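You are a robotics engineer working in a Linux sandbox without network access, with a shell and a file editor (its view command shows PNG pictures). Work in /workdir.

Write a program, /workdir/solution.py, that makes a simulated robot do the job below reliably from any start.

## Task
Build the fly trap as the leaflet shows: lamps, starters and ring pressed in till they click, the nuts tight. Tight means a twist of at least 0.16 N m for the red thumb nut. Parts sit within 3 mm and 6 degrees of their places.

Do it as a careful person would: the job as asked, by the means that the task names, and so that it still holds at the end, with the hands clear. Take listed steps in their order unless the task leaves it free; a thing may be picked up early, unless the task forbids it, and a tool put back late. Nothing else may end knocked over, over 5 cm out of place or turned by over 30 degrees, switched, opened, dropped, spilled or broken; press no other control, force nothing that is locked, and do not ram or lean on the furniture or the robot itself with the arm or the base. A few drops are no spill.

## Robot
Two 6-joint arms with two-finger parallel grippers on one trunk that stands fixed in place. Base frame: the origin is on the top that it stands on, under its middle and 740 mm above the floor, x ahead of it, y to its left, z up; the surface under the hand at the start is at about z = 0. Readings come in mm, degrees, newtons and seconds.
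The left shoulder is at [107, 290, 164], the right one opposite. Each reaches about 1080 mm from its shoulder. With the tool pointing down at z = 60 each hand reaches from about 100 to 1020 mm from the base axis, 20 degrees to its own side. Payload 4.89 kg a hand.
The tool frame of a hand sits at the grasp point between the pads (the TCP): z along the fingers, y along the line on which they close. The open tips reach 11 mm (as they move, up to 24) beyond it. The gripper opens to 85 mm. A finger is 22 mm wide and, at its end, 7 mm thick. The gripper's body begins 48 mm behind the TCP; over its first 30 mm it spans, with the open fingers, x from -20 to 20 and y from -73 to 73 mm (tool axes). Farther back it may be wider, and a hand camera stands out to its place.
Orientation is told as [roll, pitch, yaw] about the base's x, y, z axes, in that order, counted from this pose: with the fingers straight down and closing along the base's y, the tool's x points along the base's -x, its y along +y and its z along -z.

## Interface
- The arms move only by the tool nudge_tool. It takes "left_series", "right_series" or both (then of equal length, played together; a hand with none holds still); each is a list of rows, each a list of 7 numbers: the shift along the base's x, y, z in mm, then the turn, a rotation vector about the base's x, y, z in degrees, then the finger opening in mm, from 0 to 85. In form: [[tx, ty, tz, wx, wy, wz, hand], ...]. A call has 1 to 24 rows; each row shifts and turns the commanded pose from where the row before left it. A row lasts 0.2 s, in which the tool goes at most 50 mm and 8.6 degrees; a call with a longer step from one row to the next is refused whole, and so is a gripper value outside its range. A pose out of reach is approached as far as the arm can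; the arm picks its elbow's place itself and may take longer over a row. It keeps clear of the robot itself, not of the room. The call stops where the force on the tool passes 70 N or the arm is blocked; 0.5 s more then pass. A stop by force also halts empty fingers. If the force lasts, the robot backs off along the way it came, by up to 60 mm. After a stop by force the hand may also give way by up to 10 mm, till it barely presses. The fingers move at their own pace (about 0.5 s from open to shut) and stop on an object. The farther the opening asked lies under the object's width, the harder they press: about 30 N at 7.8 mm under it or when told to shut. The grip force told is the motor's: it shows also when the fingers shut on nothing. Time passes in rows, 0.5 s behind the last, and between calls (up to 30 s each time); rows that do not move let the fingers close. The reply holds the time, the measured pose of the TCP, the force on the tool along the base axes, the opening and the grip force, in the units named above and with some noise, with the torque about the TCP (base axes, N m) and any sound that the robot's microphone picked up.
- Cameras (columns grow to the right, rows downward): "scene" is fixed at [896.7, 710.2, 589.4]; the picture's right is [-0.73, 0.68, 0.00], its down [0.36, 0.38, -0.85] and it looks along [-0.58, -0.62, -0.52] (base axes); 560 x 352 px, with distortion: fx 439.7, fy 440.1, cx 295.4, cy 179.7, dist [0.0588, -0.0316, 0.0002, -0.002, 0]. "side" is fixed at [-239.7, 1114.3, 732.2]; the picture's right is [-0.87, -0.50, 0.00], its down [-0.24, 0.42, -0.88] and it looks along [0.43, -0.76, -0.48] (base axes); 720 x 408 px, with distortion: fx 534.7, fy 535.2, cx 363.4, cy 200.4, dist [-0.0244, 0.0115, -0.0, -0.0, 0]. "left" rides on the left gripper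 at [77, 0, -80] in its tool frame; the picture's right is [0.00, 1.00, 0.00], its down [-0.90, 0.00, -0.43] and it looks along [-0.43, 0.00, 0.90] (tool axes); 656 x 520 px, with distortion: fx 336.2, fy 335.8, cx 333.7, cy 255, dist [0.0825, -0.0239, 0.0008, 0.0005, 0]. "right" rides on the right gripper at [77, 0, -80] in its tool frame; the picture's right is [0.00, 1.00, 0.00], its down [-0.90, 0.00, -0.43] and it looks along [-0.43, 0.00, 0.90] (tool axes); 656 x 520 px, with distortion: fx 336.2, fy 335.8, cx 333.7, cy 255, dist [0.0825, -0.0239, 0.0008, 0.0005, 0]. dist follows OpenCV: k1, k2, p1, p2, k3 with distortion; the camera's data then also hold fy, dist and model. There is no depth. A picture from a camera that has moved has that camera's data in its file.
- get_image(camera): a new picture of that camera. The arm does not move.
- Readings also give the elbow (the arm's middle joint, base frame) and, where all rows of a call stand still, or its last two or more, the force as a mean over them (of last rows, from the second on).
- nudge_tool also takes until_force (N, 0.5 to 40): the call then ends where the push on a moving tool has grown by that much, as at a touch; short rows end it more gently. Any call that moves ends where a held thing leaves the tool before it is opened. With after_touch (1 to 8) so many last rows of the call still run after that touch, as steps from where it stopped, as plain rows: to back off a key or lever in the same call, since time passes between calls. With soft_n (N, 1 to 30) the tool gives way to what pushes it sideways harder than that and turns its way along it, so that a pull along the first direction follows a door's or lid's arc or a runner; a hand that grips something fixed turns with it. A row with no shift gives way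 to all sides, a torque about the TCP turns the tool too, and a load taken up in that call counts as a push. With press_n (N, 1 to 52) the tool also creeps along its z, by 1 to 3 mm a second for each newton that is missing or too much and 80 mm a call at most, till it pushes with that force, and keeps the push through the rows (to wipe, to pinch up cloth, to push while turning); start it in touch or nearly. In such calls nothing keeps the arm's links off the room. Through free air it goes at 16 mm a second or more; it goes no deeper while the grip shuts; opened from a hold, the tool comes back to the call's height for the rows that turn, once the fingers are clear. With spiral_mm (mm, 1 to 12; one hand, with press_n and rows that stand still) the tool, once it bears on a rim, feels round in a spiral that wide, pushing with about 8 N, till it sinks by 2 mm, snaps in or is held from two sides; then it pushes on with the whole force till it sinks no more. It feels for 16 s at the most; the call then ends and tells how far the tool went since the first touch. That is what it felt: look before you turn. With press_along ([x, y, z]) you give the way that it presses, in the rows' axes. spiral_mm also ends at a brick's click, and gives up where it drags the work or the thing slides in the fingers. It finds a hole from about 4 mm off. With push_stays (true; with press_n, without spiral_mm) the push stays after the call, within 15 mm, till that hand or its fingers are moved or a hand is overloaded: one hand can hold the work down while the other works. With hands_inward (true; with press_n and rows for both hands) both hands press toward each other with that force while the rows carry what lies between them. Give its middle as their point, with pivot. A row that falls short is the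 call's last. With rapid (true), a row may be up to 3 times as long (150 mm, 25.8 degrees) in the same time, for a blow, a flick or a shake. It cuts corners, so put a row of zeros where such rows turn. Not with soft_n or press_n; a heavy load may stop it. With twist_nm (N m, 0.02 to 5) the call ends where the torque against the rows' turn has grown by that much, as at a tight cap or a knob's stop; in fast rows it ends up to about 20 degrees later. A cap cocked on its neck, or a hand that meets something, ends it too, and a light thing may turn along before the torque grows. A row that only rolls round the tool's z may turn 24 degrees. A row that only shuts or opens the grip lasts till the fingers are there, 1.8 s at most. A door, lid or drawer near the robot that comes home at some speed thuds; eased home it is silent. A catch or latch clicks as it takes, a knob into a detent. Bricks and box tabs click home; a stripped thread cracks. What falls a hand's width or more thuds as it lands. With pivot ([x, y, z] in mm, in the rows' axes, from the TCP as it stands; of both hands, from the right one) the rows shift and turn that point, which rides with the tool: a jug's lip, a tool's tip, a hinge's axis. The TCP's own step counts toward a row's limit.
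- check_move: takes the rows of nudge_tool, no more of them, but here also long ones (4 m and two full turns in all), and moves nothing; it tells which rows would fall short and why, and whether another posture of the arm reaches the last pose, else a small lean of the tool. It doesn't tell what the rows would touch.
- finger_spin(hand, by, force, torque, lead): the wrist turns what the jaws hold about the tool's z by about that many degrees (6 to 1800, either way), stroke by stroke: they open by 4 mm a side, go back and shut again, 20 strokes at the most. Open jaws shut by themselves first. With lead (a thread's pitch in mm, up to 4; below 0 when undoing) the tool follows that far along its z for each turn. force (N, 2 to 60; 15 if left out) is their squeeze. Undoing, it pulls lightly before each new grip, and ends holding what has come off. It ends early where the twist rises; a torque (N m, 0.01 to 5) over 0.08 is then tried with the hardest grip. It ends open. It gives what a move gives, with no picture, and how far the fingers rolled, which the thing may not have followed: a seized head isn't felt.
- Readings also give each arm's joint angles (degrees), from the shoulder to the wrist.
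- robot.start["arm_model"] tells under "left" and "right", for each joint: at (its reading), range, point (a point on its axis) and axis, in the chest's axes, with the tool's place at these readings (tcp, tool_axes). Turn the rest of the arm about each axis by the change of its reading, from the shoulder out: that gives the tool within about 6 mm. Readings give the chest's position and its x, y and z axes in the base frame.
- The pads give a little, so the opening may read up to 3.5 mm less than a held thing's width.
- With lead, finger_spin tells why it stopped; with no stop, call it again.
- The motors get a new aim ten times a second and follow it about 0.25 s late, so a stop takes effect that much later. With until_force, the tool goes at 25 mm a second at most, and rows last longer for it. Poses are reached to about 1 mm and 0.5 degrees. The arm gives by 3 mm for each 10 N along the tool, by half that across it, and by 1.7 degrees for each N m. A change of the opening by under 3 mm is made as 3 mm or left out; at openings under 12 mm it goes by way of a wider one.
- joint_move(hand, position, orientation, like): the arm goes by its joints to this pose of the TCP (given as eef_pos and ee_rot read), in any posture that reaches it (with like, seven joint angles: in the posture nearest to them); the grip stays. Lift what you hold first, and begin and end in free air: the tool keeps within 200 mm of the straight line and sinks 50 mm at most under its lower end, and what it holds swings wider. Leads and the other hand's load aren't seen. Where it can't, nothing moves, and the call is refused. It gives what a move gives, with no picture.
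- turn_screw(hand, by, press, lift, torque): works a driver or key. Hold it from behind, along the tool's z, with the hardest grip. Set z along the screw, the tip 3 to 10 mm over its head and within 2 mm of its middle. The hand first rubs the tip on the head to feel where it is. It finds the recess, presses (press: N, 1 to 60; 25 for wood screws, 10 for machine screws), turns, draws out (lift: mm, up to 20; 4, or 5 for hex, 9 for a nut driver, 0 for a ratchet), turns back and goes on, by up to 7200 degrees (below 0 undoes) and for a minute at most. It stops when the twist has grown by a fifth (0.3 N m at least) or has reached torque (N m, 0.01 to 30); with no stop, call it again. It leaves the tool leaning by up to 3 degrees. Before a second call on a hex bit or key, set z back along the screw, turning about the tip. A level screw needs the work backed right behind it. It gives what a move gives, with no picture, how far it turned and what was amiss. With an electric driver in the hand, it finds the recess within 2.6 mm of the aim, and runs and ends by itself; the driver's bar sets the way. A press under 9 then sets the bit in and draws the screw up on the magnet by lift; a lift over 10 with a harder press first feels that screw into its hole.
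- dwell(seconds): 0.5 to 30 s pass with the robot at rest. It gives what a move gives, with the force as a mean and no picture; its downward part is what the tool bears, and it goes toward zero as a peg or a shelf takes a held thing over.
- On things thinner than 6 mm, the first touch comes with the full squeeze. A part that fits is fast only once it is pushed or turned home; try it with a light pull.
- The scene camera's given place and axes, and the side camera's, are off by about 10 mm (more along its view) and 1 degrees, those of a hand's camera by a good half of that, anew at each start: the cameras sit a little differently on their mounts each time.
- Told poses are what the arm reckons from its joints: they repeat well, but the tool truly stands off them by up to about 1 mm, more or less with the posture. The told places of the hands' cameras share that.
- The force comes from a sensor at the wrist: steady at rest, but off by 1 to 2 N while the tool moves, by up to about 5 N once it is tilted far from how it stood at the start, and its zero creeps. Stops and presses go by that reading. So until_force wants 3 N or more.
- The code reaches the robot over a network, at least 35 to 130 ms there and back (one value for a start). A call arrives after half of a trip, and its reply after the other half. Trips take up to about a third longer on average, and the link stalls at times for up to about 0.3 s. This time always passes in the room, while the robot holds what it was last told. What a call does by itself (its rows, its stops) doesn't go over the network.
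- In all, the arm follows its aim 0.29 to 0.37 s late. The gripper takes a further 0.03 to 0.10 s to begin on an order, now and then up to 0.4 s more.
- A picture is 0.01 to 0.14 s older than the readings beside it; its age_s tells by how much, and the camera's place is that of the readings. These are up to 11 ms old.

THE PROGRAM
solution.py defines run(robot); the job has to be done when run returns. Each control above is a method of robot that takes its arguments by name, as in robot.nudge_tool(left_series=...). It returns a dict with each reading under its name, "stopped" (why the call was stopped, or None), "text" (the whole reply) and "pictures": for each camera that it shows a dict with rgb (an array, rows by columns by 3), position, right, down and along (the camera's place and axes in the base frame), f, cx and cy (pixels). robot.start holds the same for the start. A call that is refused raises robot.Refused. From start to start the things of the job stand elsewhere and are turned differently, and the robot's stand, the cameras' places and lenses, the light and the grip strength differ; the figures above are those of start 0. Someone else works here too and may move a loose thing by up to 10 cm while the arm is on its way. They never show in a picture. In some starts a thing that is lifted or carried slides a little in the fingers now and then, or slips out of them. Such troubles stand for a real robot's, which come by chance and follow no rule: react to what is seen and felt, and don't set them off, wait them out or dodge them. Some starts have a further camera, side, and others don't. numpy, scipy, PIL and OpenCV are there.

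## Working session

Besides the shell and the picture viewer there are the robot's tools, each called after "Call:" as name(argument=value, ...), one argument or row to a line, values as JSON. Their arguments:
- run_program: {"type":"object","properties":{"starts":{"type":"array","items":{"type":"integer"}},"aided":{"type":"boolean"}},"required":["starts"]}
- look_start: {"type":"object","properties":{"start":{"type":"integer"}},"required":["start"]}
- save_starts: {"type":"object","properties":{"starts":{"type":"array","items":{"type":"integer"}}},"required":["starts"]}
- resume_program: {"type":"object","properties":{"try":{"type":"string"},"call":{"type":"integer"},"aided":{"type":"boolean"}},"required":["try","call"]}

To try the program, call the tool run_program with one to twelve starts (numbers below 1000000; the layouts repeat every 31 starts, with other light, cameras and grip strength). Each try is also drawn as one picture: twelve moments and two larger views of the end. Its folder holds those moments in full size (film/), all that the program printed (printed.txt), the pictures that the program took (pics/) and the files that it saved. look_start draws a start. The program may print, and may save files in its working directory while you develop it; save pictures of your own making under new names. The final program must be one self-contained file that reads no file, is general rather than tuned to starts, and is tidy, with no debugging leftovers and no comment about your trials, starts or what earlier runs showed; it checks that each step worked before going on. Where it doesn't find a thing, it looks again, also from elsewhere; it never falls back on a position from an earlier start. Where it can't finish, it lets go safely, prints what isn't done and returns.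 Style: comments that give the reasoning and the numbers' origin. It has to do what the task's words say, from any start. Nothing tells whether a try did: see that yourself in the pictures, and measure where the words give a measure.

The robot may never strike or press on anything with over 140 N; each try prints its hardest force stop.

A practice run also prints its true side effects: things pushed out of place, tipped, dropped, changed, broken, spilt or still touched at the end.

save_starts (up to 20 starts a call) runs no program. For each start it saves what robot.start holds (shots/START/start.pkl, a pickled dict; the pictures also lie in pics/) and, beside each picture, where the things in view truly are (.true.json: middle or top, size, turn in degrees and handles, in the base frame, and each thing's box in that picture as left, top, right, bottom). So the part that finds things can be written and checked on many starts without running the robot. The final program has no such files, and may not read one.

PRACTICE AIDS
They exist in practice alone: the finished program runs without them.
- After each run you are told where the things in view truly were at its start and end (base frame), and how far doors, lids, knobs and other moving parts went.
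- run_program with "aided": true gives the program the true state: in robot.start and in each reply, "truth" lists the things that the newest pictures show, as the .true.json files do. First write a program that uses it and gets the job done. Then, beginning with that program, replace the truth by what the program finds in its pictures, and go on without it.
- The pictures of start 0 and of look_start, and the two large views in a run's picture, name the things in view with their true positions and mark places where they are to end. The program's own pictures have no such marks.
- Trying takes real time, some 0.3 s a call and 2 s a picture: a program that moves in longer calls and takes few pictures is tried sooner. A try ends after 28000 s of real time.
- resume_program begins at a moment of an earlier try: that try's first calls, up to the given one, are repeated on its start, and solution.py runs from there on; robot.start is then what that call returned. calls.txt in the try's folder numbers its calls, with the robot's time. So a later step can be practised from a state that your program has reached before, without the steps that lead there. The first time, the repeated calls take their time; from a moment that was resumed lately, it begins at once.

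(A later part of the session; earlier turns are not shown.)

Call:
run_program(
  starts=[21,22,23,24,25,26,27,28,29,30],
)

```text
start 21: the program ran to its end; ended at 410 s after 281 calls; force stops 0; side effects: none; picture: runs/048_start21/film.png
truly, at the start (base frame, mm): wide grille middle [462.0, 207.0, 59.0], turned -80.0 degrees; narrow grille middle [381.0, 255.0, 59.0], turned -80.0 degrees; wide grille middle [498.0, 213.0, 59.0], turned -80.0 degrees; narrow grille middle [402.0, 135.0, 59.0], turned -80.0 degrees; yellow trap card middle [427.0, 201.0, 59.0], turned -80.0 degrees; grooved post middle [307.0, 263.0, 72.0], turned -89.0 degrees; grooved post middle [308.0, 227.0, 72.0], turned -89.0 degrees; grooved post middle [309.0, 191.0, 72.0], turned -89.0 degrees; grooved post middle [310.0, 155.0, 72.0], turned -89.0 degrees; fly trap roof middle [341.0, -407.0, 12.0], turned -87.0 degrees; orange catch tray middle [143.0, -184.0, 10.0], turned -9.0 degrees; blue lamp middle [233.0, 59.0, 51.0], turned -64.0 degrees; lamp starter middle [551.0, -40.0, 11.0], turned 149.0 degrees; blue lamp middle [173.0, -29.0, 8.0], turned -110.0 degrees; lamp starter middle [160.0, 185.0, 11.0], turned -136.0 degrees; red thumb nut middle [128.0, -579.0, 8.0], turned 26.0 degrees
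truly, at the end (base frame, mm): wide grille middle [462.0, 207.0, 59.0], turned -80.0 degrees; narrow grille middle [381.0, 255.0, 59.0], turned -80.0 degrees; wide grille middle [498.0, 213.0, 59.0], turned -80.0 degrees; narrow grille middle [402.0, 135.0, 59.0], turned -80.0 degrees; yellow trap card middle [427.0, 201.0, 59.0], turned -80.0 degrees; grooved post middle [307.0, 263.0, 72.0], turned -89.0 degrees; grooved post middle [308.0, 227.0, 72.0], turned -89.0 degrees; grooved post middle [309.0, 191.0, 72.0], turned -89.0 degrees; grooved post middle [310.0, 155.0, 72.0], turned -89.0 degrees; fly trap roof middle [341.0, -407.0, 12.0], turned -87.0 degrees; orange catch tray middle [283.0, -100.0, 16.0], turned -90.0 degrees; blue lamp middle [279.0, 83.0, 20.0], turned -69.0 degrees; lamp starter middle [551.0, -40.0, 11.0], turned 149.0 degrees; blue lamp middle [317.0, -73.0, 86.0], turned 90.0 degrees; lamp starter middle [160.0, 185.0, 11.0], turned -136.0 degrees; red thumb nut middle [128.0, -579.0, 8.0], turned 26.0 degrees
lamp: the lamp has not been seen yet
Stopped: the lamp is nowhere to be seen. Not done: lamp, starter, starter, card, post, post, post, post, wide grille, wide grille, narrow grille, narrow grille, roof, nut, nut, nut, nut, ring.

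start 22: the program ran to its end; ended at 2132 s after 916 calls; force stops 0; side effects: none; picture: runs/048_start22/film.png
truly, at the start (base frame, mm): wide grille middle [472.0, 301.0, 59.0], turned -94.0 degrees; narrow grille middle [405.0, 367.0, 59.0], turned -94.0 degrees; wide grille middle [508.0, 298.0, 59.0], turned -94.0 degrees; narrow grille middle [395.0, 245.0, 59.0], turned -94.0 degrees; yellow trap card middle [436.0, 303.0, 59.0], turned -94.0 degrees; grooved post middle [335.0, 390.0, 72.0], turned -90.0 degrees; grooved post middle [335.0, 354.0, 72.0], turned -90.0 degrees; grooved post middle [335.0, 318.0, 72.0], turned -90.0 degrees; grooved post middle [335.0, 282.0, 72.0], turned -90.0 degrees; fly trap roof middle [457.0, -295.0, 12.0], turned -86.0 degrees; orange catch tray middle [216.0, -159.0, 10.0], turned -84.0 degrees; blue lamp middle [550.0, 21.0, 8.0], turned 170.0 degrees; lamp starter middle [507.0, 139.0, 11.0], turned -128.0 degrees; blue lamp middle [287.0, 243.0, 8.0], turned 11.0 degrees; lamp starter middle [201.0, 75.0, 11.0], turned -157.0 degrees; red thumb nut middle [210.0, -399.0, 8.0], turned 22.0 degrees
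truly, at the end (base frame, mm): wide grille middle [427.0, 1.0, 98.0], turned -90.0 degrees; narrow grille middle [374.0, 94.0, 98.0], turned 0.0 degrees; wide grille middle [320.0, 1.0, 98.0], turned -90.0 degrees; narrow grille middle [374.0, -90.0, 98.0], turned -180.0 degrees; yellow trap card middle [401.0, 1.0, 86.0], turned -90.0 degrees; grooved post middle [320.0, -91.0, 97.0], turned 89.0 degrees; grooved post middle [320.0, 94.0, 97.0], turned 0.0 degrees; grooved post middle [426.0, -91.0, 97.0], turned 178.0 degrees; grooved post middle [426.0, 95.0, 97.0], turned -180.0 degrees; fly trap roof middle [373.0, 2.0, 164.0], turned 90.0 degrees; orange catch tray middle [329.0, 1.0, 16.0], turned -90.0 degrees; blue lamp middle [365.0, 29.0, 86.0], turned 90.0 degrees; lamp starter middle [365.0, 68.0, 55.0], turned 179.0 degrees; blue lamp middle [365.0, -25.0, 86.0], turned 90.0 degrees; lamp starter middle [365.0, -64.0, 55.0], turned -1.0 degrees; red thumb nut middle [320.0, -91.0, 165.0], turned 75.0 degrees
tray: the tray is not where it was
lamp: the lamp had to be moved first
The fly trap is built.

start 23: the program ran to its end; ended at 2170 s after 909 calls; force stops 0; side effects: none; picture: runs/048_start23/film.png
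truly, at the start (base frame, mm): wide grille middle [424.0, 363.0, 59.0], turned -95.0 degrees; narrow grille middle [358.0, 431.0, 59.0], turned -95.0 degrees; wide grille middle [459.0, 360.0, 59.0], turned -95.0 degrees; narrow grille middle [346.0, 309.0, 59.0], turned -95.0 degrees; yellow trap card middle [388.0, 367.0, 59.0], turned -95.0 degrees; grooved post middle [277.0, 434.0, 72.0], turned -92.0 degrees; grooved post middle [275.0, 398.0, 72.0], turned -92.0 degrees; grooved post middle [274.0, 362.0, 72.0], turned -92.0 degrees; grooved post middle [273.0, 326.0, 72.0], turned -92.0 degrees; fly trap roof middle [415.0, -225.0, 12.0], turned -90.0 degrees; orange catch tray middle [227.0, -207.0, 10.0], turned 82.0 degrees; blue lamp middle [572.0, 132.0, 8.0], turned 122.0 degrees; lamp starter middle [107.0, 72.0, 11.0], turned -14.0 degrees; blue lamp middle [374.0, 519.0, 8.0], turned 64.0 degrees; lamp starter middle [210.0, 127.0, 11.0], turned -40.0 degrees; red thumb nut middle [174.0, -362.0, 8.0], turned -30.0 degrees
truly, at the end (base frame, mm): wide grille middle [376.0, 50.0, 98.0], turned -90.0 degrees; narrow grille middle [323.0, 142.0, 98.0], turned -180.0 degrees; wide grille middle [270.0, 50.0, 98.0], turned -90.0 degrees; narrow grille middle [323.0, -43.0, 98.0], turned -180.0 degrees; yellow trap card middle [348.0, 50.0, 86.0], turned 90.0 degrees; grooved post middle [270.0, -44.0, 97.0], turned -180.0 degrees; grooved post middle [270.0, 143.0, 97.0], turned -179.0 degrees; grooved post middle [377.0, -43.0, 97.0], turned -180.0 degrees; grooved post middle [375.0, 143.0, 97.0], turned -89.0 degrees; fly trap roof middle [323.0, 49.0, 164.0], turned -90.0 degrees; orange catch tray middle [279.0, 51.0, 16.0], turned -90.0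 degrees; blue lamp middle [315.0, 77.0, 86.0], turned -90.0 degrees; lamp starter middle [314.0, 116.0, 55.0], turned 12.0 degrees; blue lamp middle [315.0, 23.0, 86.0], turned -90.0 degrees; lamp starter middle [315.0, -16.0, 55.0], turned 1.0 degrees; red thumb nut middle [270.0, -43.0, 165.0], turned 20.0 degrees
lamp: the lamp is not where it was
The fly trap is built.

start 24: the program ran to its end; ended at 2128 s after 898 calls; force stops 0; side effects: none; picture: runs/048_start24/film.png
truly, at the start (base frame, mm): wide grille middle [418.0, 300.0, 59.0], turned -93.0 degrees; narrow grille middle [349.0, 364.0, 59.0], turned -93.0 degrees; wide grille middle [454.0, 298.0, 59.0], turned -93.0 degrees; narrow grille middle [343.0, 242.0, 59.0], turned -93.0 degrees; yellow trap card middle [382.0, 301.0, 59.0], turned -93.0 degrees; grooved post middle [285.0, 390.0, 72.0], turned -90.0 degrees; grooved post middle [285.0, 354.0, 72.0], turned -90.0 degrees; grooved post middle [285.0, 318.0, 72.0], turned -90.0 degrees; grooved post middle [285.0, 282.0, 72.0], turned -90.0 degrees; fly trap roof middle [380.0, -239.0, 12.0], turned -89.0 degrees; orange catch tray middle [149.0, -232.0, 10.0], turned 165.0 degrees; blue lamp middle [473.0, 43.0, 8.0], turned 73.0 degrees; lamp starter middle [83.0, 216.0, 11.0], turned 127.0 degrees; blue lamp middle [568.0, 116.0, 8.0], turned -172.0 degrees; lamp starter middle [145.0, 188.0, 11.0], turned 17.0 degrees; red thumb nut middle [333.0, -459.0, 8.0], turned -159.0 degrees
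truly, at the end (base frame, mm): wide grille middle [376.0, 0.0, 98.0], turned -91.0 degrees; narrow grille middle [324.0, 94.0, 98.0], turned -1.0 degrees; wide grille middle [271.0, 2.0, 98.0], turned -91.0 degrees; narrow grille middle [323.0, -91.0, 98.0], turned 179.0 degrees; yellow trap card middle [351.0, 1.0, 86.0], turned -91.0 degrees; grooved post middle [269.0, -90.0, 97.0], turned 90.0 degrees; grooved post middle [272.0, 96.0, 97.0], turned -91.0 degrees; grooved post middle [375.0, -93.0, 97.0], turned 179.0 degrees; grooved post middle [378.0, 93.0, 97.0], turned -91.0 degrees; fly trap roof middle [323.0, 1.0, 164.0], turned -91.0 degrees; orange catch tray middle [281.0, 2.0, 16.0], turned -91.0 degrees; blue lamp middle [316.0, 28.0, 86.0], turned 89.0 degrees; lamp starter middle [314.0, -65.0, 55.0], turned 178.0 degrees; blue lamp middle [315.0, -26.0, 86.0], turned -91.0 degrees; lamp starter middle [316.0, 67.0, 55.0], turned -2.0 degrees; red thumb nut middle [378.0, 93.0, 165.0], turned -85.0 degrees
The fly trap is built.

start 25: the program ran to its end; ended at 2137 s after 933 calls; force stops 0; side effects: none; picture: runs/048_start25/film.png
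truly, at the start (base frame, mm): wide grille middle [421.0, 257.0, 59.0], turned -91.0 degrees; narrow grille middle [350.0, 320.0, 59.0], turned -91.0 degrees; wide grille middle [457.0, 256.0, 59.0], turned -91.0 degrees; narrow grille middle [347.0, 198.0, 59.0], turned -91.0 degrees; yellow trap card middle [385.0, 258.0, 59.0], turned -91.0 degrees; grooved post middle [285.0, 390.0, 72.0], turned -90.0 degrees; grooved post middle [285.0, 354.0, 72.0], turned -90.0 degrees; grooved post middle [285.0, 318.0, 72.0], turned -90.0 degrees; grooved post middle [285.0, 282.0, 72.0], turned -90.0 degrees; fly trap roof middle [391.0, -353.0, 12.0], turned -85.0 degrees; orange catch tray middle [505.0, 46.0, 10.0], turned 110.0 degrees; blue lamp middle [33.0, 268.0, 8.0], turned -133.0 degrees; lamp starter middle [541.0, 186.0, 11.0], turned -28.0 degrees; blue lamp middle [190.0, 264.0, 8.0], turned 172.0 degrees; lamp starter middle [116.0, 78.0, 11.0], turned 42.0 degrees; red thumb nut middle [327.0, -196.0, 8.0], turned -85.0 degrees
truly, at the end (base frame, mm): wide grille middle [376.0, 3.0, 98.0], turned -90.0 degrees; narrow grille middle [320.0, 95.0, 98.0], turned -180.0 degrees; wide grille middle [269.0, 1.0, 98.0], turned -89.0 degrees; narrow grille middle [322.0, -90.0, 98.0], turned -180.0 degrees; yellow trap card middle [350.0, 2.0, 86.0], turned -90.0 degrees; grooved post middle [270.0, -91.0, 97.0], turned 91.0 degrees; grooved post middle [268.0, 95.0, 97.0], turned -90.0 degrees; grooved post middle [376.0, -90.0, 97.0], turned 180.0 degrees; grooved post middle [375.0, 96.0, 97.0], turned -90.0 degrees; fly trap roof middle [322.0, 3.0, 164.0], turned -90.0 degrees; orange catch tray middle [280.0, 3.0, 16.0], turned -90.0 degrees;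 blue lamp middle [314.0, -25.0, 86.0], turned 91.0 degrees; lamp starter middle [313.0, 68.0, 55.0], turned 180.0 degrees; blue lamp middle [314.0, 29.0, 86.0], turned 90.0 degrees; lamp starter middle [314.0, -64.0, 55.0], turned 12.0 degrees; red thumb nut middle [374.0, 96.0, 165.0], turned -127.0 degrees
starter: the starter had to be moved first
The fly trap is built.

start 26: the program ran to its end; ended at 2065 s after 880 calls; force stops 0; side effects: none; picture: runs/048_start26/film.png
truly, at the start (base frame, mm): wide grille middle [613.0, 276.0, 59.0], turned -85.0 degrees; narrow grille middle [535.0, 330.0, 59.0], turned -85.0 degrees; wide grille middle [648.0, 279.0, 59.0], turned -85.0 degrees; narrow grille middle [546.0, 208.0, 59.0], turned -85.0 degrees; yellow trap card middle [577.0, 272.0, 59.0], turned -85.0 degrees; grooved post middle [375.0, 452.0, 72.0], turned -96.0 degrees; grooved post middle [371.0, 416.0, 72.0], turned -96.0 degrees; grooved post middle [368.0, 380.0, 72.0], turned -96.0 degrees; grooved post middle [364.0, 345.0, 72.0], turned -96.0 degrees; fly trap roof middle [462.0, -213.0, 12.0], turned -91.0 degrees; orange catch tray middle [160.0, 38.0, 10.0], turned 69.0 degrees; blue lamp middle [577.0, 73.0, 8.0], turned -43.0 degrees; lamp starter middle [52.0, 199.0, 11.0], turned -138.0 degrees; blue lamp middle [138.0, 262.0, 8.0], turned -159.0 degrees; lamp starter middle [228.0, 470.0, 11.0], turned 83.0 degrees; red thumb nut middle [236.0, -257.0, 8.0], turned 73.0 degrees
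truly, at the end (base frame, mm): wide grille middle [426.0, 51.0, 98.0], turned -90.0 degrees; narrow grille middle [371.0, 143.0, 98.0], turned 0.0 degrees; wide grille middle [319.0, 50.0, 98.0], turned -90.0 degrees; narrow grille middle [373.0, -43.0, 98.0], turned 1.0 degrees; yellow trap card middle [400.0, 50.0, 86.0], turned -90.0 degrees; grooved post middle [320.0, -43.0, 97.0], turned 91.0 degrees; grooved post middle [318.0, 144.0, 97.0], turned -180.0 degrees; grooved post middle [426.0, -42.0, 97.0], turned -179.0 degrees; grooved post middle [425.0, 144.0, 97.0], turned 2.0 degrees; fly trap roof middle [372.0, 51.0, 164.0], turned -89.0 degrees; orange catch tray middle [330.0, 51.0, 16.0], turned -90.0 degrees; blue lamp middle [364.0, 78.0, 86.0], turned -90.0 degrees; lamp starter middle [365.0, -15.0, 55.0], turned -2.0 degrees; blue lamp middle [364.0, 24.0, 86.0], turned 91.0 degrees; lamp starter middle [364.0, 117.0, 55.0], turned 2.0 degrees; red thumb nut middle [424.0, 144.0, 165.0], turned 112.0 degrees
The fly trap is built.

start 27: the program ran to its end; ended at 946 s after 429 calls; force stops 0; side effects: none; picture: runs/048_start27/film.png
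truly, at the start (base frame, mm): wide grille middle [577.0, 206.0, 59.0], turned -114.0 degrees; narrow grille middle [536.0, 290.0, 59.0], turned -114.0 degrees; wide grille middle [610.0, 191.0, 59.0], turned -114.0 degrees; narrow grille middle [487.0, 178.0, 59.0], turned -114.0 degrees; yellow trap card middle [544.0, 220.0, 59.0], turned -114.0 degrees; grooved post middle [360.0, 344.0, 72.0], turned -94.0 degrees; grooved post middle [358.0, 308.0, 72.0], turned -94.0 degrees; grooved post middle [355.0, 272.0, 72.0], turned -94.0 degrees; grooved post middle [353.0, 236.0, 72.0], turned -94.0 degrees; fly trap roof middle [436.0, -335.0, 12.0], turned -90.0 degrees; orange catch tray middle [144.0, -258.0, 10.0], turned -83.0 degrees; blue lamp middle [219.0, -24.0, 8.0], turned 135.0 degrees; lamp starter middle [500.0, 22.0, 11.0], turned -24.0 degrees; blue lamp middle [424.0, 449.0, 8.0], turned 76.0 degrees; lamp starter middle [257.0, 105.0, 11.0], turned -15.0 degrees; red thumb nut middle [309.0, -440.0, 8.0], turned 124.0 degrees
truly, at the end (base frame, mm): wide grille middle [577.0, 206.0, 59.0], turned -114.0 degrees; narrow grille middle [536.0, 290.0, 59.0], turned -114.0 degrees; wide grille middle [610.0, 191.0, 59.0], turned -114.0 degrees; narrow grille middle [487.0, 178.0, 59.0], turned -114.0 degrees; yellow trap card middle [544.0, 220.0, 59.0], turned -114.0 degrees; grooved post middle [360.0, 344.0, 72.0], turned -94.0 degrees; grooved post middle [358.0, 308.0, 72.0], turned -94.0 degrees; grooved post middle [355.0, 272.0, 72.0], turned -94.0 degrees; grooved post middle [353.0, 236.0, 72.0], turned -94.0 degrees; fly trap roof middle [436.0, -335.0, 12.0], turned -90.0 degrees; orange catch tray middle [331.0, -50.0, 16.0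], turned -90.0 degrees; blue lamp middle [367.0, -77.0, 86.0], turned 90.0 degrees; lamp starter middle [367.0, -117.0, 55.0], turned 168.0 degrees; blue lamp middle [367.0, -23.0, 86.0], turned -90.0 degrees; lamp starter middle [367.0, 16.0, 55.0], turned -179.0 degrees; red thumb nut middle [309.0, -440.0, 8.0], turned 124.0 degrees
lamp: the lamp is not where it was
lamp: the fingers did not close on the lamp
lamp: the lamp slipped out of the fingers
starter: the left arm did not arrive (out of reach)
starter: the starter can't be got out from where it lies
starter: the starter can't be got out from where it lies
starter: the starter can't be got out from where it lies
starter: the starter can't be got out from where it lies
starter: the starter can't be got out from where it lies
starter: the starter can't be got out from where it lies
starter: the starter can't be got out from where it lies
starter: the starter can't be got out from where it lies
starter: the starter can't be got out from where it lies
starter: the starter can't be got out from where it lies
starter: the starter can't be got out from where it lies
Stopped: the starter did not go in within 12 tries. Not done: starter, card, post, post, post, post, wide grille, wide grille, narrow grille, narrow grille, roof, nut, nut, nut, nut, ring.

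start 28: the program ran to its end; ended at 358 s after 263 calls; force stops 0; side effects: none; picture: runs/048_start28/film.png
truly, at the start (base frame, mm): wide grille middle [515.0, 248.0, 59.0], turned -90.0 degrees; narrow grille middle [443.0, 309.0, 59.0], turned -90.0 degrees; wide grille middle [551.0, 248.0, 59.0], turned -90.0 degrees; narrow grille middle [443.0, 187.0, 59.0], turned -90.0 degrees; yellow trap card middle [479.0, 248.0, 59.0], turned -90.0 degrees; grooved post middle [371.0, 438.0, 72.0], turned -86.0 degrees; grooved post middle [374.0, 402.0, 72.0], turned -86.0 degrees; grooved post middle [376.0, 367.0, 72.0], turned -86.0 degrees; grooved post middle [379.0, 331.0, 72.0], turned -86.0 degrees; fly trap roof middle [426.0, -377.0, 12.0], turned 70.0 degrees; orange catch tray middle [167.0, 91.0, 10.0], turned -49.0 degrees; blue lamp middle [246.0, 295.0, 51.0], turned -30.0 degrees; lamp starter middle [567.0, -7.0, 11.0], turned -32.0 degrees; blue lamp middle [655.0, 228.0, 8.0], turned 170.0 degrees; lamp starter middle [286.0, 423.0, 11.0], turned 151.0 degrees; red thumb nut middle [300.0, -185.0, 8.0], turned -101.0 degrees
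truly, at the end (base frame, mm): wide grille middle [515.0, 248.0, 59.0], turned -90.0 degrees; narrow grille middle [443.0, 309.0, 59.0], turned -90.0 degrees; wide grille middle [551.0, 248.0, 59.0], turned -90.0 degrees; narrow grille middle [443.0, 187.0, 59.0], turned -90.0 degrees; yellow trap card middle [479.0, 248.0, 59.0], turned -90.0 degrees; grooved post middle [371.0, 438.0, 72.0], turned -86.0 degrees; grooved post middle [374.0, 402.0, 72.0], turned -86.0 degrees; grooved post middle [376.0, 367.0, 72.0], turned -86.0 degrees; grooved post middle [379.0, 331.0, 72.0], turned -86.0 degrees; fly trap roof middle [426.0, -377.0, 12.0], turned 70.0 degrees; orange catch tray middle [333.0, -1.0, 16.0], turned -90.0 degrees; blue lamp middle [246.0, 295.0, 51.0], turned -30.0 degrees; lamp starter middle [567.0, -7.0, 11.0], turned -32.0 degrees; blue lamp middle [367.0, 27.0, 86.0], turned -90.0 degrees; lamp starter middle [286.0, 423.0, 11.0], turned 151.0 degrees; red thumb nut middle [300.0, -185.0, 8.0], turned -101.0 degrees
lamp: the lamp has not been seen yet
Stopped: the lamp is nowhere to be seen. Not done: lamp, starter, starter, card, post, post, post, post, wide grille, wide grille, narrow grille, narrow grille, roof, nut, nut, nut, nut, ring.

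start 29: the program ran to its end; ended at 816 s after 492 calls; force stops 0; side effects: none; picture: runs/048_start29/film.png
truly, at the start (base frame, mm): wide grille middle [533.0, 130.0, 59.0], turned -115.0 degrees; narrow grille middle [494.0, 216.0, 59.0], turned -115.0 degrees; wide grille middle [565.0, 114.0, 59.0], turned -115.0 degrees; narrow grille middle [442.0, 105.0, 59.0], turned -115.0 degrees; yellow trap card middle [500.0, 145.0, 59.0], turned -115.0 degrees; grooved post middle [347.0, 279.0, 72.0], turned -94.0 degrees; grooved post middle [345.0, 243.0, 72.0], turned -94.0 degrees; grooved post middle [342.0, 207.0, 72.0], turned -94.0 degrees; grooved post middle [339.0, 171.0, 72.0], turned -94.0 degrees; fly trap roof middle [415.0, -443.0, 12.0], turned -70.0 degrees; orange catch tray middle [208.0, -591.0, 10.0], turned 29.0 degrees; blue lamp middle [526.0, -79.0, 8.0], turned 163.0 degrees; lamp starter middle [245.0, -78.0, 11.0], turned -58.0 degrees; blue lamp middle [168.0, -91.0, 8.0], turned 25.0 degrees; lamp starter middle [154.0, 24.0, 11.0], turned -107.0 degrees; red thumb nut middle [172.0, -258.0, 8.0], turned -116.0 degrees
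truly, at the end (base frame, mm): wide grille middle [532.0, 130.0, 59.0], turned -115.0 degrees; narrow grille middle [494.0, 216.0, 59.0], turned -115.0 degrees; wide grille middle [565.0, 114.0, 59.0], turned -115.0 degrees; narrow grille middle [441.0, 106.0, 59.0], turned -115.0 degrees; yellow trap card middle [406.0, -147.0, 86.0], turned -91.0 degrees; grooved post middle [347.0, 279.0, 72.0], turned -94.0 degrees; grooved post middle [345.0, 243.0, 72.0], turned -94.0 degrees; grooved post middle [342.0, 206.0, 72.0], turned -94.0 degrees; grooved post middle [432.0, -56.0, 97.0], turned -1.0 degrees; fly trap roof middle [415.0, -443.0, 12.0], turned -70.0 degrees; orange catch tray middle [335.0, -146.0, 16.0], turned -91.0 degrees; blue lamp middle [370.0, -174.0, 86.0], turned -91.0 degrees; lamp starter middle [369.0, -213.0, 55.0], turned 165.0 degrees; blue lamp middle [371.0, -120.0, 86.0], turned -91.0 degrees; lamp starter middle [371.0, -81.0, 55.0], turned 64.0 degrees; red thumb nut middle [172.0, -258.0, 8.0], turned -116.0 degrees
starter: the fingers did not close on the starter
starter: the starter is not where it was
post: no way for the left arm
post: no way for the left arm
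post: no way for the left arm
post: no way for the left arm
post: no way for the left arm
post: no way for the left arm
post: no way for the left arm
post: no way for the left arm
post: no way for the left arm
post: no way for the left arm
post: no way for the left arm
post: no way for the left arm
Stopped: the post did not go in within 12 tries. Not done: post, post, post, wide grille, wide grille, narrow grille, narrow grille, roof, nut, nut, nut, nut, ring.

start 30: the program ran to its end; ended at 2113 s after 934 calls; force stops 0; side effects: none; picture: runs/048_start30/film.png
truly, at the start (base frame, mm): wide grille middle [470.0, 343.0, 59.0], turned -88.0 degrees; narrow grille middle [397.0, 402.0, 59.0], turned -88.0 degrees; wide grille middle [506.0, 344.0, 59.0], turned -88.0 degrees; narrow grille middle [400.0, 280.0, 59.0], turned -88.0 degrees; yellow trap card middle [434.0, 342.0, 59.0], turned -88.0 degrees; grooved post middle [335.0, 429.0, 72.0], turned -91.0 degrees; grooved post middle [334.0, 393.0, 72.0], turned -91.0 degrees; grooved post middle [333.0, 357.0, 72.0], turned -91.0 degrees; grooved post middle [332.0, 321.0, 72.0], turned -91.0 degrees; fly trap roof middle [465.0, -225.0, 12.0], turned -90.0 degrees; orange catch tray middle [264.0, -170.0, 10.0], turned 0.0 degrees; blue lamp middle [597.0, 165.0, 8.0], turned -170.0 degrees; lamp starter middle [187.0, 198.0, 11.0], turned -62.0 degrees; blue lamp middle [220.0, 491.0, 8.0], turned 94.0 degrees; lamp starter middle [193.0, 15.0, 11.0], turned 30.0 degrees; red thumb nut middle [184.0, -78.0, 8.0], turned -70.0 degrees
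truly, at the end (base frame, mm): wide grille middle [427.0, 52.0, 98.0], turned -90.0 degrees; narrow grille middle [375.0, 144.0, 98.0], turned 0.0 degrees; wide grille middle [321.0, 50.0, 98.0], turned -90.0 degrees; narrow grille middle [374.0, -42.0, 98.0], turned 180.0 degrees; yellow trap card middle [401.0, 50.0, 86.0], turned -90.0 degrees; grooved post middle [320.0, -42.0, 97.0], turned 90.0 degrees; grooved post middle [321.0, 145.0, 97.0], turned 180.0 degrees; grooved post middle [426.0, -43.0, 97.0], turned -1.0 degrees; grooved post middle [427.0, 144.0, 97.0], turned -90.0 degrees; fly trap roof middle [374.0, 51.0, 164.0], turned -90.0 degrees; orange catch tray middle [330.0, 50.0, 16.0], turned -90.0 degrees; blue lamp middle [365.0, 78.0, 86.0], turned -90.0 degrees; lamp starter middle [365.0, -15.0, 55.0], turned -8.0 degrees; blue lamp middle [365.0, 24.0, 86.0], turned -90.0 degrees; lamp starter middle [366.0, 117.0, 55.0], turned -29.0 degrees; red thumb nut middle [321.0, 144.0, 165.0], turned -52.0 degrees
lamp: the lamp is not where it was
lamp: the lamp had to be moved first
The fly trap is built.
```

```bash
cd /workdir; ls runs/048_start28 runs/048_start28/pics | head -30; ls runs/048_start27/pics | tail -22 | tr '\n' ' '; echo; ls runs/048_start29/pics | tail -40 | tr '\n' ' '; cat src/f_paths.py
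```

```text
runs/048_start28:
calls.txt
film
film.png
pics
printed.txt
solution.py

runs/048_start28/pics:
000_left.json
000_left.png
000_right.json
000_right.png
000_scene.json
000_scene.png
000_side.json
000_side.png
007_left.json
007_left.png
012_left.json
012_left.png
019_left.json
019_left.png
023_left.json
023_left.png
028_left.json
028_left.png
032_left.json
032_left.png
037_left.json
431_right.json 431_right.png 436_right.json 436_right.png 441_right.json 441_right.png 445_right.json 445_right.png 450_right.json 450_right.png 454_right.json 454_right.png 459_right.json 459_right.png 463_right.json 463_right.png 468_right.json 468_right.png 472_right.json 472_right.png 477_right.json 477_right.png 
408_left.json 408_left.png 410_right.json 410_right.png 423_right.json 423_right.png 425_left.json 425_left.png 428_right.json 428_right.png 430_left.json 430_left.png 437_right.json 437_right.png 439_left.json 439_left.png 445_left.json 445_left.png 458_left.json 458_left.png 460_right.json 460_right.png 463_left.json 463_left.png 465_right.json 465_right.png 473_left.json 473_left.png 475_right.json 475_right.png 480_left.json 480_left.png 489_left.json 489_left.png 492_left.json 492_left.png 501_left.json 501_left.png 506_left.json 506_left.png # ----------------------------------------------------------------------------
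# Finding a way. The robot keeps clear of itself but not of the room, so every path is checked here first.
# ----------------------------------------------------------------------------
TRAVEL_GAP = 14.0   # mm kept in fast moves, which lag and cut corners by several mm
LINK_GAP = 8.0      # mm more for the arms' links, whose outlines are only roughly known
SELF_GAP = 12.0     # mm more between the robot's own parts, as check_move wants it
JOINT_WEIGHTS = np.array([1, 1, 0.8, 0.5, 0.5, 0.4])    # about as the lengths that the joints move
DRAWN_UP = (-8, 36)     # shoulder and elbow, with the hand high over the arm's own foot


class Space:
    """What an arm must keep clear of: these boxes, and the other arm in a given posture."""

    def __init__(self, boxes, other_posture, other_body=None):
        self.fixed = boxes
        # Without a body, the other arm is taken to give way, and only its column counts.
        self.balls = other_posture.balls(0, 1)
        if other_body is not None:
            self.balls = np.vstack([self.balls, other_posture.balls(1) + [0, 0, 0, SELF_GAP]])
        self.hand = Boxes() if other_body is None else other_body.at(other_posture.tool)

    def gap(self, posture, body, enough=40.0):
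        """The least gap of an arm whose hand and load are `body`, looked for up to `enough`."""
        if posture is None:
            return -math.inf
        hand, links = body.at(posture.tool), posture.balls(1)
        rough = min(self.fixed.gap_to_balls(np.vstack([links, posture.bulges])),
                    self.hand.gap_to_balls(links) - SELF_GAP,
                    ball_gap(links, self.balls), hand.gap_to_balls(self.balls),
                    hand.gap_to_balls(posture.balls(0, 6)), ball_gap(posture.balls(5), posture.balls(0, 3)))
        return min(rough - LINK_GAP, hand.gap(self.fixed + self.hand, enough))

    def least_gap(self, sign, poses, body, enough=40.0, give_up=0.0):
        """The least gap along a path of tool poses; a jump in the joints counts as no way at all."""
        least, last = enough, None
        for pose in poses:
            posture = Posture.reaching(sign, pose)
            if posture is None or (last is not None and abs(posture.joints - last.joints).max() > 30):
                return -math.inf
            least, last = min(least, self.gap(posture, body, enough)), posture
            if least < give_up:
                break
        return least


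def swing(start, end):
    """Joint angles on the straight line between two sets of them, so close that no link moves over 27 mm."""
    return np.linspace(start, end, 2 + int(norm((end - start) * JOINT_WEIGHTS) / 1.5))


def swung(sign, start, end):
    return [Posture(sign, joints).tool for joints in swing(start, end)]


def raised(posture, height):
    """The posture with the tool lifted straight up to this height, or as near to it as the arm reaches."""
    for lift in np.arange(height - posture.tool[2, 3], 10, -40):
        higher = Posture.reaching(posture.sign, shift(z=lift) @ posture.tool)
        if higher:
            return higher
    return posture


def explore(is_free, starts, ends):
    """Joint angles that lead from one of the starts to one of the ends, or None. Two trees grow toward angles
    picked at random and toward each other (RRT-Connect); then the corners that can be cut are dropped."""
    def grow(tree, toward, most):
        chain = min(tree, key=lambda chain: norm((chain[-1] - toward) * JOINT_WEIGHTS))
        steps = list(itertools.takewhile(is_free, swing(chain[-1], toward)[1:most]))
        tree += [chain + steps[-1:]] * bool(steps)
        return chain + steps[-1:]

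    trees, chance = ([[joints] for joints in starts], [[joints] for joints in ends]), np.random.default_rng(0)
    for attempt in range(160):
        middle = starts[-1] + chance.random() * (ends[-1] - starts[-1])
        aim = middle + chance.normal(0, 0.6 + attempt / 160, 6) * [35, 25, 25, 25, 15, 40]
        if attempt % 3 == 2:    # drawn up, the arm swings round in the least room
            aim[1:5] = *DRAWN_UP, sum(DRAWN_UP), 90
        one = grow(trees[attempt % 2], np.clip(aim, JOINT_LOW + 1, JOINT_HIGH - 1), 30)
        two = grow(trees[1 - attempt % 2], one[-1], None)
        if np.allclose(one[-1], two[-1]):
            rest = (one + two[-2::-1])[::-1 if attempt % 2 else 1]
            corners = [rest.pop(0)]
            while rest:
                far = next(k for k in reversed(range(len(rest)))
                           if not k or all(map(is_free, swing(corners[-1], rest[k]))))
                corners, rest = corners + [rest[far]], rest[far + 1:]
            return corners
    return None


def step_off(space, start, body):
    """For an arm that all but touches something: tool poses of a short step that comes no closer and ends clear."""
    least = space.gap(start, body) - 0.5
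    for way in (Z, -start.tool[:3, 2], X, -X, Y, -Y):
        poses = straight(start.tool, frame(30 * way) @ start.tool, 5)
        if min(space.least_gap(start.sign, poses, body, give_up=least) - least,
               space.least_gap(start.sign, poses[-1:], body) - 2.5) >= 0:
            return poses
    return None


def find_way(space, start, end, body):
    """Legs of tool poses from one posture to another, or None. It tries the direct way, then ways over the
    top of everything, then detours."""
    def leg(a, b, poses):
        # Near its ends a way may be as tight as those ends are. Finer steps then keep it from jumping a thin thing.
        need = min(TRAVEL_GAP, tightest if a is start or b is end else TRAVEL_GAP)
        steps = poses if need > 9 else poses[:1] + resampled(poses, 6 + 2 * need)
        return poses if space.least_gap(start.sign, steps, body, need + 1, need) >= need else None

    def straight_leg(a, b):
        return [] if a is b else leg(a, b, straight(a.tool, b.tool, 20))

    def across(a, b):
        return leg(a, b, straight(a.tool, b.tool, 25)) or leg(a, b, swung(a.sign, a.joints, b.joints))

    def is_free(joints):
        posture = Posture.reaching(start.sign, Posture(start.sign, joints).tool)
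        return posture and abs(posture.joints - joints).max() < 1 and space.gap(posture, body, 15) >= TRAVEL_GAP

    def side_steps(posture):
        tools = (frame(70 * way + 20 * Z) @ posture.tool for way in (-posture.tool[:3, 2], X, -X, Y, -Y))
        steps = (Posture.reaching(posture.sign, tool) for tool in tools)
        return [step for step in steps if step and is_free(step.joints)]

    def roots(postures):
        return [posture.joints for posture in [one for one in postures if is_free(one.joints)] or postures]

    gaps = space.gap(start, body), space.gap(end, body)
    if gaps[0] < -6 or gaps[1] < 1:
        return None
    if gaps[0] < 1:
        first = step_off(space, start, body)
        rest = first and find_way(space, Posture.reaching(start.sign, first[-1]), end, body)
        return rest and [first] + rest
    tightest = max(1.0, min(gaps) - 1.5)
    if tightest >= TRAVEL_GAP - 1.5 or effort(start.tool, end.tool) < 60:
        direct = across(start, end)
        if direct:
            return [direct]
    ups, downs = [start], [end]
    for height in (100, 170, 240, 310, 390, 480):
        up, down = raised(start, height), raised(end, height)
        rise, sink = straight_leg(start, up), straight_leg(down, end)
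        ups += [up] * bool(rise)
        downs += [down] * bool(sink)
        middle = height > 200 and rise is not None and sink is not None and across(up, down)
        if middle:
            return [poses for poses in (rise, middle, sink) if poses]
    ups = [step for step in side_steps(start) if straight_leg(start, step)] + ups
    downs = [step for step in side_steps(end) if straight_leg(step, end)] + downs
    corners = explore(is_free, roots(ups), roots(downs))
    if not corners:
        return None
    middle = [swung(start.sign, a, b) for a, b in zip(corners, corners[1:])]
    # Where a detour has to begin or end in a tight place, that step has not been checked yet.
    for root, poses in ((corners[0], middle[0][:2]), (corners[-1], middle[-1][-2:])):
        if not (is_free(root) or leg(start, end, poses)):
            return None
    legs = [straight(start.tool, middle[0][0], 20), *middle, straight(middle[-1][-1], end.tool, 20)]
    return [poses for poses in legs if effort(poses[0], poses[-1]) > 1]


def parking_places(arm):
    """Postures with the hand high and hanging down, those that point outward and ahead first.
    The last two shapes are slim enough to stand beside the wall."""
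    roll = np.clip(arm.posture.joints[5], -100, 100)
    return [Posture(arm.sign, [pan, shoulder, elbow, shoulder + elbow, 90, roll])
            for pan in (-10, 15, -35, -60, 45, -80, 75, -100, -125, -150, 105, 135)
            for shoulder, elbow in ((-20, 95), (-35, 115), (5, 70), (-20, 52), DRAWN_UP)]


class Workshop:
    """Both arms and all that is known to stand on the table."""

    def __init__(self, robot):
        self.left, self.right = Arm(robot, "left", 1), Arm(robot, "right", -1)
        self.left.other, self.right.other = self.right, self.left
        self.arms = [self.left, self.right]
        self.things, self.base = [], None
        self.built = {}         # the part in each seat that has been filled
        # Until they are seen, the wall is taken to be as near as the right arm's foot allows,
        # and all room up to the height of the trap and of the leaflet counts as taken.
        self.wall = -505.0
        tiles = Boxes.spanning(*[(x, 800, y, y + 200, 0, z) for x, z in ((245, 130), (290, 180), (560, 270))
                                 for y in range(-800, 800, 200)])
        # Where the shoulders are, nothing stands.
        shoulders = np.vstack([[*arm.posture.balls(0, 2), arm.posture.bulges[0]] for arm in self.arms])
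        self.unseen = tiles[[k for k in range(len(tiles)) if tiles[[k]].gap_to_balls(shoulders) > 20]]
        self.objection = ""     # the robot's, to the last move that was checked
        self.setbacks = 0       # in the present step

    def table(self):
        return TABLE_NEAR, TABLE_FAR, self.wall, self.wall + TABLE_WIDTH

    def standing(self, but=()):
        return [thing for thing in self.things if thing not in (self.left.held, self.right.held, *but)]

    def load_of(self, support):
        return [thing for thing in self.standing() if thing.support is support]

    def moved(self, support, change):
        """Notes that a thing has moved, with all that stands on it."""
        for thing in [support] + self.load_of(support):
            thing.pose = thing.rested = change @ thing.pose

    def boxes(self, but=(), top=0.0):
        room = Boxes.spanning((-900, 1200, -900, 900, -60, top), (-900, 1500, -1200, self.wall, 0, 1500))
        return sum((thing.boxes() for thing in self.standing(but)), room + MAST + self.unseen)

    def blinds(self, but=()):
        return sum((thing.boxes() for thing in self.things if thing not in but), Boxes())

    def space(self, arm, but=(), other_gives_way=False, top=0.0):
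        return Space(self.boxes(but, top), arm.other.posture, None if other_gives_way else arm.other.body())

    def way(self, arm, goal, other_posture):
        """Legs to a posture while the other arm stands like that, or None."""
        return find_way(Space(self.boxes(), other_posture, arm.other.body()), arm.posture, goal, arm.travelling_body())

    def go(self, arm, goal, then=()):
        """Travels with the other arm where it is; tells whether there was a way. The robot has the last word
        on its own body, also for the tool poses that come next."""
        legs = [[arm.aim, goal.tool]] if effort(arm.tool, goal.tool) < 3 else self.way(arm, goal, arm.other.posture)
        if not legs:
            return False
        poses = [pose for leg in legs for pose in leg[1:]]
        self.objection = arm.objection(poses[::-math.ceil(len(poses) / (MOST_ROWS - len(then)))][::-1] + list(then))
        if self.objection:
            return False
        legs[0][0] = arm.aim
        stopped = arm.follow(legs)
        if stopped or effort(arm.tool, goal.tool) > 15:
            raise Trouble(f"the {arm.name} arm did not arrive ({stopped or 'out of reach'})")
        return True

    def parkings(self, arm, postures, body):
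        """Where the other arm can wait while this one takes these postures; the tight places come last."""
        other, boxes, tight = arm.other, self.boxes(), []
        spaces = [Space(boxes, posture, body) for posture in postures]
        for place in parking_places(other):
            gaps = list(itertools.takewhile(lambda gap: gap > 5, (space.gap(place, other.body()) for space in spaces)))
            if len(gaps) == len(spaces) and min(gaps) > 18:
                yield place
            elif len(gaps) == len(spaces):
                tight.append(place)
        yield from tight

    def travel(self, arm, tool, then=()):
        """Brings the tool to a pose. The other arm gives way if need be, also for the poses that come next."""
        postures = [Posture.reaching(arm.sign, pose) for pose in (tool, *then)]
        if not all(postures):
            raise NoWay(f"out of the {arm.name} arm's reach")
        apart, body = Space(Boxes(), arm.other.posture, arm.other.body()), arm.travelling_body()
        self.objection = ""
        if all(apart.gap(posture, body) > 4 for posture in postures) and self.go(arm, postures[0], then):
            return
        for parked in (False, True):    # the arm may itself bar the other's way out
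            if "robot's body" in self.objection or (parked and not self.park(arm)):
                break
            for place in itertools.islice(self.parkings(arm, postures, body), 6):
                if self.way(arm, postures[0], place) and self.go(arm.other, place):
                    if self.go(arm, postures[0], then):
                        return
                    if "robot's body" in self.objection:
                        break
        raise NoWay(f"no way for the {arm.name} arm")

    def park(self, arm):
        free = (place for place in parking_places(arm) if self.space(arm).gap(place, arm.body()) > 18)
        return any(self.go(arm, place) for place in itertools.islice(free, 8))
```

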